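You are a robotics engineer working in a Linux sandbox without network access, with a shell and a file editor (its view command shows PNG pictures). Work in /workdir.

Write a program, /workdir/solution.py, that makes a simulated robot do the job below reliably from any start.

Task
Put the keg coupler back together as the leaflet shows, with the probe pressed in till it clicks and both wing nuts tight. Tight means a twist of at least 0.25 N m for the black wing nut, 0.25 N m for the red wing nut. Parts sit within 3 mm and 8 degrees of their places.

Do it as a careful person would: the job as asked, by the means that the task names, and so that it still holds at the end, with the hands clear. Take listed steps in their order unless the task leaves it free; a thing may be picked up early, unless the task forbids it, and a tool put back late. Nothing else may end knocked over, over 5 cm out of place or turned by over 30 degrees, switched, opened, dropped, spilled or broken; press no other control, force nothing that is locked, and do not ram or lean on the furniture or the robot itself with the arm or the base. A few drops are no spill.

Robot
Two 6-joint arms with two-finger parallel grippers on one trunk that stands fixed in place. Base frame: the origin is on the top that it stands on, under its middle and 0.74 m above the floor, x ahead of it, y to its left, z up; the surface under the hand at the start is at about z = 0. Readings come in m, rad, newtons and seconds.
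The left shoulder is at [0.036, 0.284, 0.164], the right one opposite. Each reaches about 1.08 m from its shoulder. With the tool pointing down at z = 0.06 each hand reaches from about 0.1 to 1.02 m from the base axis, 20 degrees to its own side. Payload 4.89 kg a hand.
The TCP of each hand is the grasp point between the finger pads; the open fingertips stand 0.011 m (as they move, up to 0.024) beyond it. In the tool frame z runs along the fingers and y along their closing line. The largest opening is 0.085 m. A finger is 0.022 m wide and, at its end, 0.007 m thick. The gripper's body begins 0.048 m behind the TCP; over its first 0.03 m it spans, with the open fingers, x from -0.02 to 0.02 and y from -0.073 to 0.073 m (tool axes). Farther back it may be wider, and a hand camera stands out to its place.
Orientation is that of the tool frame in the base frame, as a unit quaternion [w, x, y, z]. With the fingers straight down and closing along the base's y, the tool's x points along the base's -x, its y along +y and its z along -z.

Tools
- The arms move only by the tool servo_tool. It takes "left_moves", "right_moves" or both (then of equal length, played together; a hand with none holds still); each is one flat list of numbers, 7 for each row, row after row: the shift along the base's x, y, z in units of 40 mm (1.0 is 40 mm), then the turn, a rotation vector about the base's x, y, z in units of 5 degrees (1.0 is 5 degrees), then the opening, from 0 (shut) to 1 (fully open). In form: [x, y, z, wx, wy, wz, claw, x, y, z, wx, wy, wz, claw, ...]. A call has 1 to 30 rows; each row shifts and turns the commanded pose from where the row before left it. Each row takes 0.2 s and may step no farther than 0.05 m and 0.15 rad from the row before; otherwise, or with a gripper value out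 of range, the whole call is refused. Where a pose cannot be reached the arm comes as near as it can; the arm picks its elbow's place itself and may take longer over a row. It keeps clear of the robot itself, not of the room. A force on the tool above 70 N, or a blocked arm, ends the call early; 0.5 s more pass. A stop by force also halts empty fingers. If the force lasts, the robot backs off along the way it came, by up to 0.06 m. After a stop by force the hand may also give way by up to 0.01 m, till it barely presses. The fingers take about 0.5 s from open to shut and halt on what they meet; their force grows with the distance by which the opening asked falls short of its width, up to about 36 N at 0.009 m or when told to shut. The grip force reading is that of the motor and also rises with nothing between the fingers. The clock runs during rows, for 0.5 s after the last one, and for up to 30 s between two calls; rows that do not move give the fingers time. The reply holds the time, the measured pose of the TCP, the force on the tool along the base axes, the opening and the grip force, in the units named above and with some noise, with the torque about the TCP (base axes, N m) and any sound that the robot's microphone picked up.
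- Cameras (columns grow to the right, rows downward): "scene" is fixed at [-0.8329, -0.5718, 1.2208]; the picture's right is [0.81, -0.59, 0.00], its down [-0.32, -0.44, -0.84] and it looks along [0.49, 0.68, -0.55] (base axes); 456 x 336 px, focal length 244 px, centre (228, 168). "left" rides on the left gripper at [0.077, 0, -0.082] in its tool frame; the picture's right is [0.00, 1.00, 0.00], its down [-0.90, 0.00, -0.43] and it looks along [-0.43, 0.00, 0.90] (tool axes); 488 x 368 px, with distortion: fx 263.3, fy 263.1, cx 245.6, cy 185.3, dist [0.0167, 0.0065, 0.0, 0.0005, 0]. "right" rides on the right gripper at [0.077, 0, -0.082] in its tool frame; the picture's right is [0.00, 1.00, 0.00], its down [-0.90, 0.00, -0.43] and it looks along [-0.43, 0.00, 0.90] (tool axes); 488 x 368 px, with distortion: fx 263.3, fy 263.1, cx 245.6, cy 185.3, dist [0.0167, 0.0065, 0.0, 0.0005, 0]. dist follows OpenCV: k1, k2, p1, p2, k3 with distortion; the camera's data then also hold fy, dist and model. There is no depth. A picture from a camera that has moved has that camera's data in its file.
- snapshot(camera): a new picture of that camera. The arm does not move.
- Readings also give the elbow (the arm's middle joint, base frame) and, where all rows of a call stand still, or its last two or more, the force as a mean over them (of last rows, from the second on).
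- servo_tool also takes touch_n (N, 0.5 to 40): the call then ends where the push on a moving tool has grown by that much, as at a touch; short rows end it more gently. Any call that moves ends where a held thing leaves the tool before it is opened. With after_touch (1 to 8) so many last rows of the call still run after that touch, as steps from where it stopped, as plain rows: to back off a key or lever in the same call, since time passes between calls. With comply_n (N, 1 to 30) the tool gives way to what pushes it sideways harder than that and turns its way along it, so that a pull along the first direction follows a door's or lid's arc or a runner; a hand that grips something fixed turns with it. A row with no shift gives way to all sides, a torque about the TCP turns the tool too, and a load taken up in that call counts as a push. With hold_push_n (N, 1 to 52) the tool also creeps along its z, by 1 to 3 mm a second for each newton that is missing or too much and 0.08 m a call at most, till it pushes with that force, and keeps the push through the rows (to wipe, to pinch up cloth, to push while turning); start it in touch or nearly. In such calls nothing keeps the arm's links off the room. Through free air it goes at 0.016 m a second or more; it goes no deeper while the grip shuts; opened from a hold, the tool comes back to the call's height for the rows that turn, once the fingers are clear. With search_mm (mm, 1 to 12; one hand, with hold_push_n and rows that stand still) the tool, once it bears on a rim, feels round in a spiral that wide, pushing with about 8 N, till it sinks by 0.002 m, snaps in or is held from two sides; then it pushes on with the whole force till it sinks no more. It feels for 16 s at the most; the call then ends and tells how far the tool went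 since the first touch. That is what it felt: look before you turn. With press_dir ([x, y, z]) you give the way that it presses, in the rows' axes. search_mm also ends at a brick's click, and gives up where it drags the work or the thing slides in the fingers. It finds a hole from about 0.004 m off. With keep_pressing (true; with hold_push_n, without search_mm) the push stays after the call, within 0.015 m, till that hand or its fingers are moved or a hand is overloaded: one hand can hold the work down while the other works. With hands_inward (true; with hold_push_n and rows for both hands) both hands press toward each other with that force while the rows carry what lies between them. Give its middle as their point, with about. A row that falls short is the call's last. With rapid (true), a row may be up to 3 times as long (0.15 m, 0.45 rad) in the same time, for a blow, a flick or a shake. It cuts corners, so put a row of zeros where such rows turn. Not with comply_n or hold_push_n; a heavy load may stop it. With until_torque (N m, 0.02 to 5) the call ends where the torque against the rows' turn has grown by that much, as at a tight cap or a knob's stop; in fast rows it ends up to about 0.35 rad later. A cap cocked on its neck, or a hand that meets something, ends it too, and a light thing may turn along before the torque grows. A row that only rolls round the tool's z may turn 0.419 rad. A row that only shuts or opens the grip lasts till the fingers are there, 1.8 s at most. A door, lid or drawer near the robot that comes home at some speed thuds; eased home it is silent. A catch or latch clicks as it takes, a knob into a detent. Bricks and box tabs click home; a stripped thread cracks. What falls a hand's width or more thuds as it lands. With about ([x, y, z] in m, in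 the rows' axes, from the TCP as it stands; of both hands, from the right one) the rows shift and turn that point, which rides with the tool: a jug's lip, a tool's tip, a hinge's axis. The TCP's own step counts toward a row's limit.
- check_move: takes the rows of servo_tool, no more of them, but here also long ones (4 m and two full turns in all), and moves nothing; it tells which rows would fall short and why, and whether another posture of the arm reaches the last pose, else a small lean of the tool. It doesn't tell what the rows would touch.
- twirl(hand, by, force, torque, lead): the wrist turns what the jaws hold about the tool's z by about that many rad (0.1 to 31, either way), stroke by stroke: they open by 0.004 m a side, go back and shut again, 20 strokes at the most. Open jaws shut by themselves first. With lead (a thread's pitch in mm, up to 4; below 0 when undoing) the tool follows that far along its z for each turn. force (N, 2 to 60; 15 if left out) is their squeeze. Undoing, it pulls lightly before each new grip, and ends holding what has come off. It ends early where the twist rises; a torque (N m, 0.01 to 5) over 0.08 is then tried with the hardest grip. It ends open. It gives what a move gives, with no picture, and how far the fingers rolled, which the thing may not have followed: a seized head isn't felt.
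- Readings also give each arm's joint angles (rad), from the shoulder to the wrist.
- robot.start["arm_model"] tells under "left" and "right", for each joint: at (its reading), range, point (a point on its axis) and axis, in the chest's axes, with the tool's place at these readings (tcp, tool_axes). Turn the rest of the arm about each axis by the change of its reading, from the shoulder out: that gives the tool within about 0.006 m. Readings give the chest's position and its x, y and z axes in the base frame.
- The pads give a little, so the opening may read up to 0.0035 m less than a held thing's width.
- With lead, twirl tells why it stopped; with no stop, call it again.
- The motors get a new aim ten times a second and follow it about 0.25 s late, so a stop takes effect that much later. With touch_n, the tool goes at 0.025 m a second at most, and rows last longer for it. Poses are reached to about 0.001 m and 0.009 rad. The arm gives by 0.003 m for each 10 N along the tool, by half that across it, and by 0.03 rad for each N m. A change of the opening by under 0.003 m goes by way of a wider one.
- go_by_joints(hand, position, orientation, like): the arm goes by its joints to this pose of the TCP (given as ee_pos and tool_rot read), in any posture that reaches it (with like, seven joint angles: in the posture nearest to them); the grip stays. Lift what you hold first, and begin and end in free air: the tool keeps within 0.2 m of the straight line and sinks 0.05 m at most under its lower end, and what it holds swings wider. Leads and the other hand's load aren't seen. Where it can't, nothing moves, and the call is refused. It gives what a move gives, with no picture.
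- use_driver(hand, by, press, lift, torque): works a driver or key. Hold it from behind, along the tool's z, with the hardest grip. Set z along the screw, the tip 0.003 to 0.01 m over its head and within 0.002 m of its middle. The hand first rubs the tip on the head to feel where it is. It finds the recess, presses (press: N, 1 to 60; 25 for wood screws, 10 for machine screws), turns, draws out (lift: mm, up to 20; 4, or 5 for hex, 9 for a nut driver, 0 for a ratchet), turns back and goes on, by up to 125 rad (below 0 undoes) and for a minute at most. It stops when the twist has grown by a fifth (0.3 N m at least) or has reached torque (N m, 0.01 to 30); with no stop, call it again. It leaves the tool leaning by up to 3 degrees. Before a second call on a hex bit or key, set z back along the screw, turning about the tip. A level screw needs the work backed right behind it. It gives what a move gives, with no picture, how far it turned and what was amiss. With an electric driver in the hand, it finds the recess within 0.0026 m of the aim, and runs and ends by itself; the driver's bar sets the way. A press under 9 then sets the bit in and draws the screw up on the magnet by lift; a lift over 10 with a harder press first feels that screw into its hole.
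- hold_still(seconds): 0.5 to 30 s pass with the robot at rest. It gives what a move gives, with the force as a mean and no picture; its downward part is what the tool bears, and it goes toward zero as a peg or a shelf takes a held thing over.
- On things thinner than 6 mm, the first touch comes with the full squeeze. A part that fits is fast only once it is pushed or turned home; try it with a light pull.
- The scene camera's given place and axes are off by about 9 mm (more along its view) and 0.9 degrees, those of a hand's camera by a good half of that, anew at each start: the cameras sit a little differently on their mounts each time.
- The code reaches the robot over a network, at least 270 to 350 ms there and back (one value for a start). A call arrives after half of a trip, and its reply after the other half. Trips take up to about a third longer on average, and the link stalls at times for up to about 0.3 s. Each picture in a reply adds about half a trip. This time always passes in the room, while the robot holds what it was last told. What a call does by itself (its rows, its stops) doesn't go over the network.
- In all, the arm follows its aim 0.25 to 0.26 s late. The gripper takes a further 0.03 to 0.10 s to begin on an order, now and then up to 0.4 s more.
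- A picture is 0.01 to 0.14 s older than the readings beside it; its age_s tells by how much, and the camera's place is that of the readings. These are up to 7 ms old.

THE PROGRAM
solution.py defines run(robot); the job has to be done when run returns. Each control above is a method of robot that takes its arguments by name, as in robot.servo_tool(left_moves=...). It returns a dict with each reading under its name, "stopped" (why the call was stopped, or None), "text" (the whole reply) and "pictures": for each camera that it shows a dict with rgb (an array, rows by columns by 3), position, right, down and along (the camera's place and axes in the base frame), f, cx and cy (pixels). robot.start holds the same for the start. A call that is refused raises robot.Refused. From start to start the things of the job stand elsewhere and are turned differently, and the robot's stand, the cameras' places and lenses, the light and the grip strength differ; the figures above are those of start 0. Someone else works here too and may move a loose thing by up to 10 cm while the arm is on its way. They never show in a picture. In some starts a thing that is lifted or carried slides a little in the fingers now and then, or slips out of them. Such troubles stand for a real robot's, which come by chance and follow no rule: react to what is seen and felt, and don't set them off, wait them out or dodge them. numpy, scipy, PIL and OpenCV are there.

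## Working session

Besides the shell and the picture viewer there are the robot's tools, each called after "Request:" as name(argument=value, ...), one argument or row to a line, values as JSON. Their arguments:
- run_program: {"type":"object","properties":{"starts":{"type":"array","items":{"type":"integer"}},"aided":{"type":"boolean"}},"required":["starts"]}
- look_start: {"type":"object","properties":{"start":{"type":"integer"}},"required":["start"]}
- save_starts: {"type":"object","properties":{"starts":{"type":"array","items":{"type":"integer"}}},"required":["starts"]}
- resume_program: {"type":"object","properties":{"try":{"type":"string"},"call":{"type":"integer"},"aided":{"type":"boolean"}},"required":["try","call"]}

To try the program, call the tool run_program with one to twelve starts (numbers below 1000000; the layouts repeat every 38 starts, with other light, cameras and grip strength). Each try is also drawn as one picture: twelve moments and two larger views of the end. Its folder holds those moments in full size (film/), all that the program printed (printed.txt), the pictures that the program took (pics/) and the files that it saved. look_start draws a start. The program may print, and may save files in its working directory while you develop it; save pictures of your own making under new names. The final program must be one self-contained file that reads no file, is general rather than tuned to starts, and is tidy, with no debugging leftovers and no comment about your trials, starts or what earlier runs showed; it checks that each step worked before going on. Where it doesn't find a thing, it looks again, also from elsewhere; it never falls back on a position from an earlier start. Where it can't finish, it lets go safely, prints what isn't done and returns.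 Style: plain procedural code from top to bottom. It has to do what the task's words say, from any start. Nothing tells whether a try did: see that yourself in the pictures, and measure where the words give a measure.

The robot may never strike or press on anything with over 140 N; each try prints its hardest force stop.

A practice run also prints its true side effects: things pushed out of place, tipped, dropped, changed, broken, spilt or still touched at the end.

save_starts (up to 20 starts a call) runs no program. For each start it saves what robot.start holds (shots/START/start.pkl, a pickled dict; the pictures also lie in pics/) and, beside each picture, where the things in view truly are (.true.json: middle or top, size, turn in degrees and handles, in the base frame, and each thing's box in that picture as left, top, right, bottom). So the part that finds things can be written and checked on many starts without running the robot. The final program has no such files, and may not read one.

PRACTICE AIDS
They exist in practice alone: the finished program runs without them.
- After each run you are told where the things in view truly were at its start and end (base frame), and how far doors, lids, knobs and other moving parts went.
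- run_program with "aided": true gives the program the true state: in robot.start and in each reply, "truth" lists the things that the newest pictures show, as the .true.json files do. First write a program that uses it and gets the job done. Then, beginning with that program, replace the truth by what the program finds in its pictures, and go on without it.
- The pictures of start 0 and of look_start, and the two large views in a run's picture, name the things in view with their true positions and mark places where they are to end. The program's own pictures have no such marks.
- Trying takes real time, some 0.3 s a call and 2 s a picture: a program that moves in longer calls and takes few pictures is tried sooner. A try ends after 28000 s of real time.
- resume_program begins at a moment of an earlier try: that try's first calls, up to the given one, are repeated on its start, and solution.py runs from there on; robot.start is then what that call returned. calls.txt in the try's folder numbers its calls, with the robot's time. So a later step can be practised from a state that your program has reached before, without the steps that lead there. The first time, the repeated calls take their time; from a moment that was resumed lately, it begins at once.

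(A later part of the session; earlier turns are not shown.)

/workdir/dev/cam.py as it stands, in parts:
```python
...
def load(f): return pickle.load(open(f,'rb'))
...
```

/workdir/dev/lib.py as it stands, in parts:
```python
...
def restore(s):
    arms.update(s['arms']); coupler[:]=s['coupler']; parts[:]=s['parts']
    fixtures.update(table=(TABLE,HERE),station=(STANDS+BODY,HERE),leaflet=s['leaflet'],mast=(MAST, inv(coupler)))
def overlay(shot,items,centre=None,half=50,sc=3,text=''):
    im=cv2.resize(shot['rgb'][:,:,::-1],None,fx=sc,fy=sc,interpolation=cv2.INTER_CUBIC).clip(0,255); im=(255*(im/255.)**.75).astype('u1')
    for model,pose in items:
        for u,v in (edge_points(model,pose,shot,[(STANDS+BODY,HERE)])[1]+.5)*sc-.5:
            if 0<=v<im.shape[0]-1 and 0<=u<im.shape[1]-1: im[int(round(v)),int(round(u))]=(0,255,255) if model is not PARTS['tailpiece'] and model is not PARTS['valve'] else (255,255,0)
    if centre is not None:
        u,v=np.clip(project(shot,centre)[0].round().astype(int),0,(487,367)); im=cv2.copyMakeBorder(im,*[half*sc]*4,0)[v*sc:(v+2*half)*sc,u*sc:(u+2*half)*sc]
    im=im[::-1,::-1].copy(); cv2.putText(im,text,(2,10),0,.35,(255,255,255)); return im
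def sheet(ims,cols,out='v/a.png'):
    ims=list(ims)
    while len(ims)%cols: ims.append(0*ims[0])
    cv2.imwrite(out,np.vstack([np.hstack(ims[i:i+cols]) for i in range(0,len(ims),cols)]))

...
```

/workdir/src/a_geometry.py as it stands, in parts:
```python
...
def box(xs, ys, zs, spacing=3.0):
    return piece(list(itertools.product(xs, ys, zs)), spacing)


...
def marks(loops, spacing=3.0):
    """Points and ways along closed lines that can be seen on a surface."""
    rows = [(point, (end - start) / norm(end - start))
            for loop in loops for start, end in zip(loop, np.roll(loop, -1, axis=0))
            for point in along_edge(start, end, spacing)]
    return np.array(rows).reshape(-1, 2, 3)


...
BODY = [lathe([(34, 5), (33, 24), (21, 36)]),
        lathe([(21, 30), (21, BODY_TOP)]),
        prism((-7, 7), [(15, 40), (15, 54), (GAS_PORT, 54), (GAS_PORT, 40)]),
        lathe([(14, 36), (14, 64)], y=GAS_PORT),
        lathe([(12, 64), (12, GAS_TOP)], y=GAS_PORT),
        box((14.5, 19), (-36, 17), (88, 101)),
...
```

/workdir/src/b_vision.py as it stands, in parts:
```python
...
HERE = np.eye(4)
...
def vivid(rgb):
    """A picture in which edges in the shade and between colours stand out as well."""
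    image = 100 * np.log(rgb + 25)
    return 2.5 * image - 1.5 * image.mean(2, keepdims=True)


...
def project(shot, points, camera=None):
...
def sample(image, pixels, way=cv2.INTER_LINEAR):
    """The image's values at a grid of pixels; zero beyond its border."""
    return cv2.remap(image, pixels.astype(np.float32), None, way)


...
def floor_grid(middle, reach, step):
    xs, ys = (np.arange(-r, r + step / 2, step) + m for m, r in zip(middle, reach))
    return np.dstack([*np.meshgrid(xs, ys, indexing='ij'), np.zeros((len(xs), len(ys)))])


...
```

View /workdir/v/a.png

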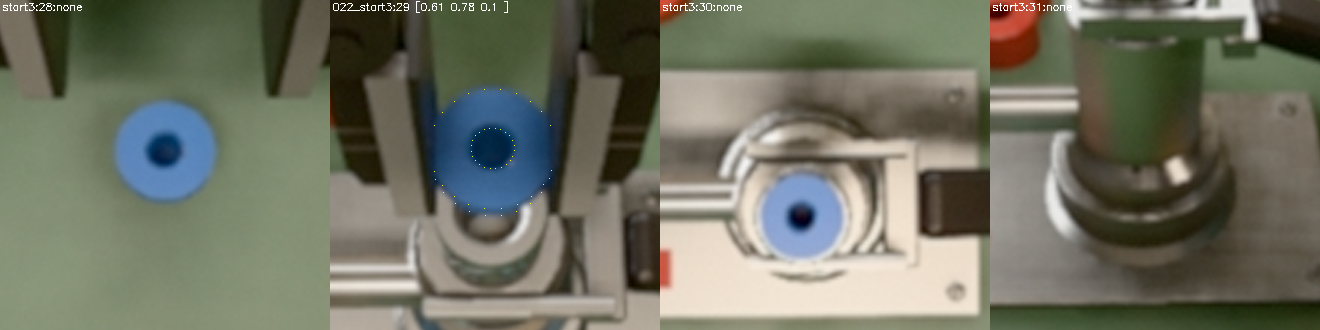

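```bash
cd /workdir && cat > dev/t23.py <<'EOF'
exec(open('dev/lib.py').read())
ims=[]
for d in sorted(glob.glob(sys.argv[1])):
    S=[pickle.load(open(f,'rb')) for f in sorted(glob.glob(d+'/s???.pkl'))]
    for s in S:
        if 'look_into_probe' in s['by']:
            restore(s); s['rgb']=s['rgb'].astype('f'); ims.append(overlay(s,[],(0,0,110),half=22,sc=5,text=d[-7:]+' %d'%s['n']))
sheet(ims,6)
EOF
python dev/t23.py 'runs/022_start[013567]'; for s in 0 1 5 6 7; do echo == $s; cut -c1-200 runs/022_start$s/log.txt | grep -v "^ *[Ff]ile\|^  *[a-z^]" | head -32; done
```

```text
== 0
 101 get_bearings [315.22  40.22] real 128
 131 locate probe s15 0.67 mid [ -90.8 -301.5   40. ] T0 Y154 err [ 0.4 -0.2 -0. ] true T0 Y153 known 8 real 196
 137 reach_for right yaw 30 pitch 0 open 36 held [ 0.   0.  14.1]
 150 pick_up w24.6 g34 held [ 0.2  0.  82.3]
 157 regard_load s17 0.53 held [-0.6  0.5 83.5] yaw -34 mid [  0.4  -1.3 152.2] T0 Y89 err [ 0.6 -1.1 -0.8] true T0 Y88
 162 servo [3]  asked foot [-0.8  0.9 89.6] F[ 0. -0. -1.] w24.6 []
 170 servo [6, 4, [0, 0, -1]] it sank and bears again, or is held from two sides foot [ 0.4  0.  65.3] F[0. 0. 1.] w24.6 []
 172 servo [20] None foot [ 0.5  0.  50.5] F[-1. -2.  8.] w24.6 []
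 178 seen_on_seat s18 0.66 foot 51.5 mid [ 0.2 -0.1 91.5] T2 Y88 err [ 0.4  0.1 -0.5] true T1 Y89
 186 servo [28]  asked tcp [  0.5   0.3 150.3] F[-0. -1.  1.] w9.9 ['heard: snap']
 205 locate ball s21 0.57 mid [-134.6 -154.3    5.9] T0 Y0 err [ 0.5 -0.  -0.1] true T0 Y-154 known 8 real 288
 210 reach_for right yaw 0 pitch 0 open 24 held [ 0.   0.  20.5]
 223 pick_up w12.0 g34 held [ 0.1  0.  27.8]
 229 regard_load s23 0.47 held [ 0.1  0.1 27.5] yaw 0 mid [ -0.9   1.5 154.5] T0 Y-0 err [ 0.3 -0.3 -0.5] true T1 Y-154
 234 servo [3]  asked foot [  0.4   0.2 122.9] F[1. 0. 0.] w12.0 []
 261 locate retainer s27 0.80 mid [65.3 37.   7.5] T0 Y0 err [-0.5  0.2 -0.5] true T0 Y91 known 8 real 348
 265 reach_for left yaw -15 pitch 0 open 33 held [-0.   0.  19.8]
 278 pick_up w20.5 g26 held [ 0.1 -0.  33.4]
 283 regard_load s29 0.73 held [-0.4  0.1 33.1] yaw -0 mid [  0.2  -0.7 155. ] T2 Y14 err [ 0.4  0.5 -0. ] true T0 Y103
 288 servo [3]  asked foot [  0.3   0.2 123.3] F[-1. -0. -1.] w20.5 []
 294 servo [6, 4, [0, 0, -1]] it sank and bears again, or is held from two sides foot [  1.6   1.3 117.5] F[ 0. -1.  1.] w19.7 []
 299 seen_on_seat s30 0.73 foot 115.6 mid [  0.    0.4 123.1] T4 Y14 err [ 0.2 -0.4  0.1] true T1 Y115
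 299 Traceback (most recent call last):
         ~~~~^^^^^^^
    ~~~~~~~^^^^^^^^^^^^^^^^^^^^^^^^^^^
             ~^^^^^^^^^
    ~~~~~~~~~~^^^^^^^^^^^^^^^^^^^^^^^^^^^^^^^^
TypeError: <lambda>() got an unexpected keyword argument 'shots'

 299 END real 398 2
== 1
  97 get_bearings [315.44  -9.76] real 126
 130 locate probe s15 0.72 mid [-194.2  -66.1   40. ] T0 Y118 err [1.3 0.7 0. ] true T0 Y117 known 8 real 189
 136 reach_for right yaw 15 pitch 0 open 36 held [-0.  -0.  14.1]
 149 pick_up w24.0 g22 held [ 0.9  0.  81.8]
 156 regard_load s17 0.49 held [ 0.5  0.1 82. ] yaw -13 mid [ -0.5  -0.5 152. ] T0 Y91 err [ 0.9 -0.2 -0. ] true T0 Y90
 162 servo [3] None foot [-0.4  0.2 83.2] F[-0. -0. -2.] w24.0 []
 165 servo [20] None foot [ 0.4  0.5 52. ] F[ 1. -1.  9.] w23.1 []
 171 seen_on_seat s18 0.60 foot 52.9 mid [-0.1 -0.2 92.9] T1 Y93 err [ 0.4  0.  -0.1] true T1 Y93
 180 servo [28]  asked tcp [  0.5   0.9 150.3] F[-1.  0.  2.] w9.8 ['heard: snap']
 198 locate ball s21 0.72 mid [ -46.7 -228.7    5.9] T0 Y0 err [ 1.2  0.4 -0.1] true T0 Y-107 known 8 real 276
 202 reach_for right yaw 0 pitch 0 open 24 held [ 0.   0.  20.5]
 215 pick_up w12.0 g23 held [ 0.   0.  26.9]
 221 regard_load s23 0.34 held [ 0.4 -0.1 26.5] yaw 0 mid [  0.8  -0.3 153.5] T0 Y1 err [ 0.2 -0.   0.5] true T11 Y-107
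 226 servo [3]  asked foot [  1.   -0.  123.8] F[ 1. -1.  1.] w12.0 []
 247 locate retainer s27 0.74 mid [  97.  -293.3    7.5] T0 Y0 err [ 1.1  0.2 -0.5] true T0 Y118 known 8 real 334
 251 reach_for right yaw 0 pitch 0 open 33 held [ 0.   0.  19.8]
 263 pick_up w19.6 g21 held [ 0.5  0.  32.9]
 270 regard_load s29 0.66 held [-0.1  0.  32.3] yaw -0 mid [  1.7  -0.3 157.4] T2 Y1 err [ 0.1 -0.1  0.4] true T0 Y118
 276 servo [3]  asked foot [ -0.2  -0.2 118. ] F[-0.  1. -1.] w19.7 []
 281 seen_on_seat s30 0.69 foot 115.6 mid [  0.1  -0.3 123.1] T3 Y1 err [ 0.5 -0.   0.1] true T0 Y116
 281 Traceback (most recent call last):
         ~~~~^^^^^^^
    ~~~~~~~^^^^^^^^^^^^^^^^^^^^^^^^^^^
             ~^^^^^^^^^
    ~~~~~~~~~~^^^^^^^^^^^^^^^^^^^^^^^^^^^^^^^^
TypeError: <lambda>() got an unexpected keyword argument 'shots'

 281 END real 376 2
== 5
 100 get_bearings [315.05  -9.58] real 127
 148 locate probe s15 0.72 mid [  98.6 -245.4   40. ] T0 Y80 err [ 0.6 -0.  -0. ] true T0 Y-101 known 8 real 246
 157 reach_for right yaw 0 pitch 0 open 36 held [ 0.   0.  14.1]
 170 pick_up w23.9 g31 held [ 0.4 -0.  82.5]
 177 regard_load s17 0.57 held [-0.6  0.1 83.9] yaw 10 mid [  0.5   0.4 151.3] T0 Y90 err [ 0.5  0.8 -1.7] true T0 Y-91
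 182 servo [3]  asked foot [ 0.1  0.5 88.8] F[-1.  0. -1.] w23.9 []
 187 servo [6, 4, [0, 0, -1]] it sank and bears again, or is held from two sides foot [ 0.7  0.2 64.3] F[ 0. -1.  1.] w23.9 []
 189 servo [20] None foot [ 0.6  0.  53.2] F[ 1. -0.  7.] w23.9 []
 194 seen_on_seat s18 0.69 foot 53.7 mid [-0.  -0.1 93.7] T1 Y89 err [ 0.   0.3 -1.3] true T1 Y-92
 204 servo [28]  asked tcp [  0.6   0.6 150.2] F[0. 1. 1.] w10.1 ['heard: snap']
 226 locate ball s21 0.75 mid [ -51.7 -334.     5.9] T0 Y0 err [ 0.3  0.4 -0.1] true T0 Y8 known 8 real 335
 246 reach_for right yaw 0 pitch 15 open 24 held [-7.   0.  20.5]
 258 pick_up w12.0 g23 held [-6.6  0.  26. ]
 265 regard_load s23 0.41 held [-7.   0.1 26.7] yaw -0 mid [  0.1  -2.3 152.1] T0 Y-0 err [ 0.2  0.1 -0.9] true T15 Y9
 270 servo [3]  asked foot [  1.1  -0.2 123.6] F[-0.  0.  1.] w12.0 []
 290 locate retainer s27 0.76 mid [  50.7 -158.8    7.5] T0 Y0 err [-0.3  0.6 -0.5] true T0 Y121 known 8 real 412
 295 reach_for right yaw 0 pitch 0 open 33 held [-0.   0.  19.8]
 307 pick_up w20.2 g24 held [ 0.1  0.  31.8]
 313 regard_load s29 0.68 held [-0.4  0.2 31.5] yaw 0 mid [ -1.   -1.4 155. ] T2 Y0 err [0.  0.1 0. ] true T1 Y120
 318 servo [3]  asked foot [ -0.5  -0.2 123.7] F[1. 0. 1.] w20.2 []
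 323 servo [6, 4, [0, 0, -1]] it sank and bears again, or is held from two sides foot [ -2.1   0.3 119.1] F[ 1. -1.  2.] w19.4 []
 328 seen_on_seat s30 0.71 foot 112.7 mid [ -0.1   0.2 120.2] T3 Y0 err [ 1.  -0.4 -2.8] true T1 Y112
 328 Traceback (most recent call last):
         ~~~~^^^^^^^
    ~~~~~~~^^^^^^^^^^^^^^^^^^^^^^^^^^^
             ~^^^^^^^^^
    ~~~~~~~~~~^^^^^^^^^^^^^^^^^^^^^^^^^^^^^^^^
TypeError: <lambda>() got an unexpected keyword argument 'shots'

 328 END real 464 2
== 6
  98 get_bearings [265.31  39.95] real 127
 144 locate probe s15 0.72 mid [  50.1 -193.    40. ] T0 Y43 err [ 0.4 -0.1 -0. ] true T0 Y45 known 8 real 241
 154 reach_for right yaw -30 pitch 0 open 36 held [-0.  -0.  14.1]
 168 pick_up w23.3 g38 held [ 0. -0. 82.]
 174 regard_load s17 0.59 held [-0.6 -0.1 83.1] yaw 17 mid [  0.9   0.7 152.5] T1 Y89 err [ 1.3  0.7 -1.5] true T0 Y89
 180 servo [3] None foot [-0.   0.2 82.8] F[ 1. -0. -2.] w23.3 []
 183 servo [20] None foot [ 0.7  0.1 51.5] F[ 0. -2.  8.] w23.3 []
 189 seen_on_seat s18 0.68 foot 51.6 mid [ 0.1 -0.  91.6] T1 Y91 err [ 0.4 -0.1 -1.4] true T1 Y90
 198 servo [28]  asked tcp [  0.6   1.  150.1] F[-0.  0.  1.] w10.2 ['heard: snap']
 215 locate ball s21 0.61 mid [ -17.8 -181.    25.9] T0 Y0 err [ 0.4 -0.1 -0.1] true T0 Y-144 known 8 real 323
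 219 reach_for right yaw 0 pitch 0 open 24 held [ 0.   0.  20.5]
 232 pick_up w12.1 g38 held [-0.   0.  26.9]
 238 regard_load s23 0.46 held [-0.3 -0.2 27.5] yaw 0 mid [  0.2   0.  153. ] T0 Y0 err [ 0.6 -0.  -1. ] true T1 Y-144
 243 servo [3]  asked foot [  0.4   0.6 122.9] F[0. 1. 0.] w12.1 []
 264 locate retainer s27 0.52 mid [ 76.7 -51.7   8.3] T72 Y31 err [-0.   0.2  0.3] true T73 Y-93 known 8 real 376
 270 reach_for right yaw 31 pitch 15 open 33 held [-0.   0.  19.8]
 283 pick_up w19.1 g33 held [10.3 -0.  27.2]
 283 MISHAP in put_in : the retainer cannot be put in as it is held s28
 294 servo [3]  asked foot [-126.8 -275.6    3.3] F[0. 1. 0.] w19.1 []
 298 set_down mid [-124.8 -279.1    9.6] T33 Y-60 err [-201.5 -227.2    1.6] true T73 Y-93
 312 locate retainer s30 0.77 mid [-128.6 -272.5    7.5] T0 Y0 err [ 0.6 -0.5 -0.5] true T0 Y141 known 8 real 429
 336 reach_for right yaw 30 pitch 15 open 33 held [ 0.  -0.  19.8]
 348 pick_up w19.3 g30 held [-3.3  0.  33. ]
 354 regard_load s32 0.61 held [-3.3 -0.2 32.7] yaw -0 mid [ -0.   -0.2 156.2] T1 Y-30 err [ 0.3 -0.3  0.2] true T0 Y112
 360 servo [3]  asked foot [  0.6  -0.2 118.4] F[-0. -0.  0.] w19.3 []
 365 seen_on_seat s33 0.74 foot 115.7 mid [ -0.2  -0.  123.2] T3 Y-30 err [ 0.1 -0.1  0.2] true T0 Y111
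 365 Traceback (most recent call last):
         ~~~~^^^^^^^
    ~~~~~~~^^^^^^^^^^^^^^^^^^^^^^^^^^^
             ~^^^^^^^^^
    ~~~~~~~~~~^^^^^^^^^^^^^^^^^^^^^^^^^^^^^^^^
TypeError: <lambda>() got an unexpected keyword argument 'shots'
== 7
 102 get_bearings [315.25  39.97] real 130
 144 locate probe s15 0.69 mid [  41.1 -325.7   40. ] T0 Y147 err [ 0.9  0.4 -0. ] true T0 Y148 known 8 real 221
 154 reach_for right yaw 30 pitch 0 open 36 held [-0.  -0.  14.1]
 167 pick_up w24.2 g33 held [-0.3 -0.  82.6]
 174 regard_load s17 0.55 held [-0.9  0.1 83.3] yaw -31 mid [ -0.1   0.7 152.7] T0 Y89 err [ 1.2 -0.3 -0.3] true T1 Y88
 180 servo [3] None foot [-0.   0.4 82.7] F[-1.  0. -1.] w24.2 []
 184 servo [20] None foot [ 0.2  0.1 52.6] F[-2. -2.  8.] w24.2 []
 190 seen_on_seat s18 0.65 foot 53.5 mid [ 0.1 -0.  93.5] T1 Y89 err [ 0.3 -0.1  0.5] true T0 Y88
 199 servo [28]  asked tcp [ -0.2   0.4 150.1] F[-1. -0.  2.] w9.3 ['heard: snap']
 218 locate ball s21 0.51 mid [ -84.3 -240.7    5.9] T0 Y0 err [ 0.4  0.1 -0.1] true T0 Y48 known 8 real 310
 223 reach_for right yaw 0 pitch 0 open 24 held [ 0.   0.  20.5]
 236 pick_up w12.3 g34 held [-0.4 -0.  26.3]
 243 regard_load s23 0.49 held [-0.4  0.1 26.3] yaw 0 mid [  0.9   0.8 155.2] T0 Y-0 err [ 0.1 -0.2  0.2] true T0 Y48
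 248 servo [3]  asked foot [ -0.   -0.4 124. ] F[ 0.  0. -0.] w12.3 []
 269 locate retainer s27 0.75 mid [  41.7 -107.9    7.5] T0 Y0 err [ 0.1  0.1 -0.5] true T0 Y151 known 8 real 366
 274 reach_for right yaw 0 pitch 0 open 33 held [ 0.   0.  19.8]
 287 pick_up w20.2 g28 held [ 1.1 -0.  34.4]
 293 regard_load s29 0.66 held [ 0.7  0.2 33.3] yaw 0 mid [ -0.    0.3 158.2] T3 Y-2 err [0.2 0.3 0.2] true T0 Y152
 298 servo [3]  asked foot [ -0.3   0.7 119. ] F[-0. -0. -1.] w19.5 []
 304 seen_on_seat s30 0.72 foot 115.1 mid [  0.    0.2 122.6] T2 Y-2 err [ 0.3  0.1 -0.4] true T0 Y158
 304 Traceback (most recent call last):
         ~~~~^^^^^^^
    ~~~~~~~^^^^^^^^^^^^^^^^^^^^^^^^^^^
             ~^^^^^^^^^
    ~~~~~~~~~~^^^^^^^^^^^^^^^^^^^^^^^^^^^^^^^^
TypeError: <lambda>() got an unexpected keyword argument 'shots'

 304 END real 406 2
```

View /workdir/v/a.png

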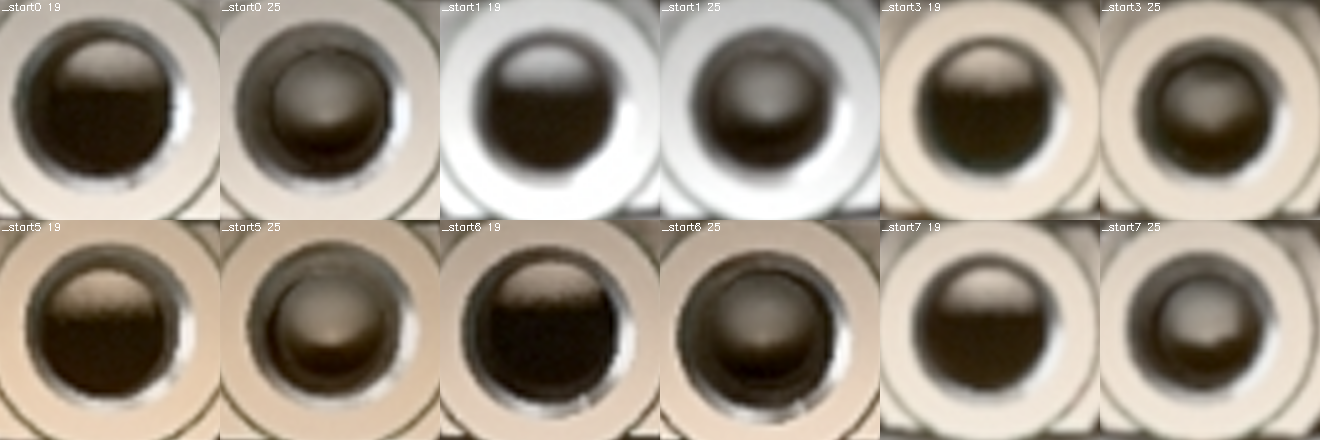

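```bash
cd /workdir && cat > dev/t24.py <<'EOF'
exec(open('dev/lib.py').read())
def pat(s,dx=0,dy=0):
    grid=floor_grid((dx,dy),(3.5,3.5),0.5)+(0,0,108)
    return np.log(sample(s['rgb'].mean(2),project(s,grid.reshape(-1,3))[None])+10)
for d in sorted(glob.glob('runs/022_start[013567]')):
    S=[pickle.load(open(f,'rb')) for f in sorted(glob.glob(d+'/s???.pkl'))]
    S=[s for s in S if 'look_into_probe' in s['by']]
    restore(S[0])
    for s in S: s['rgb']=s['rgb'].astype('f')
    a,b=pat(S[0]),pat(S[1])
    print(d,abs(a-b).mean().round(2),(b-a).mean().round(2),[abs(a-pat(S[0],*o)).mean().round(2) for o in ((.5,0),(0,.5))])
EOF
python dev/t24.py
python - <<'EOF'
exec(open('/workdir/dev/lib.py').read())
# rail height from side views
ims=[]
for d,n in (('022_start4',22),('022_start4',21),('022_start2',22),('022_start4',10)):
    s=pickle.load(open('runs/%s/s%03d.pkl'%(d,n),'rb')); s['rgb']=s['rgb'].astype('f'); s['vivid']=vivid(s['rgb']); restore(s)
    M=dict(pieces=[box((13.8,18),(-37,17),(91,98.5),1),box((-18,-13.8),(-37,17),(91,98.5),1),box((-13.8,13.8),(-37,-26),(82,98.5),1)],marks=marks([]))
    import builtins
    B=BODY[:]; BODY[:]=[]
    ims.append(overlay(s,[(M,HERE)],(0,-10,95),half=65,sc=5)); BODY[:]=B
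sheet(ims,2)
EOF
```

```text
runs/022_start0 0.92 0.87 [np.float32(0.14), np.float32(0.03)]
runs/022_start1 0.75 0.65 [np.float32(0.14), np.float32(0.03)]
runs/022_start3 0.86 0.72 [np.float32(0.14), np.float32(0.03)]
runs/022_start5 0.78 0.72 [np.float32(0.14), np.float32(0.03)]
runs/022_start6 1.02 0.98 [np.float32(0.15), np.float32(0.04)]
runs/022_start7 0.88 0.84 [np.float32(0.14), np.float32(0.02)]
```

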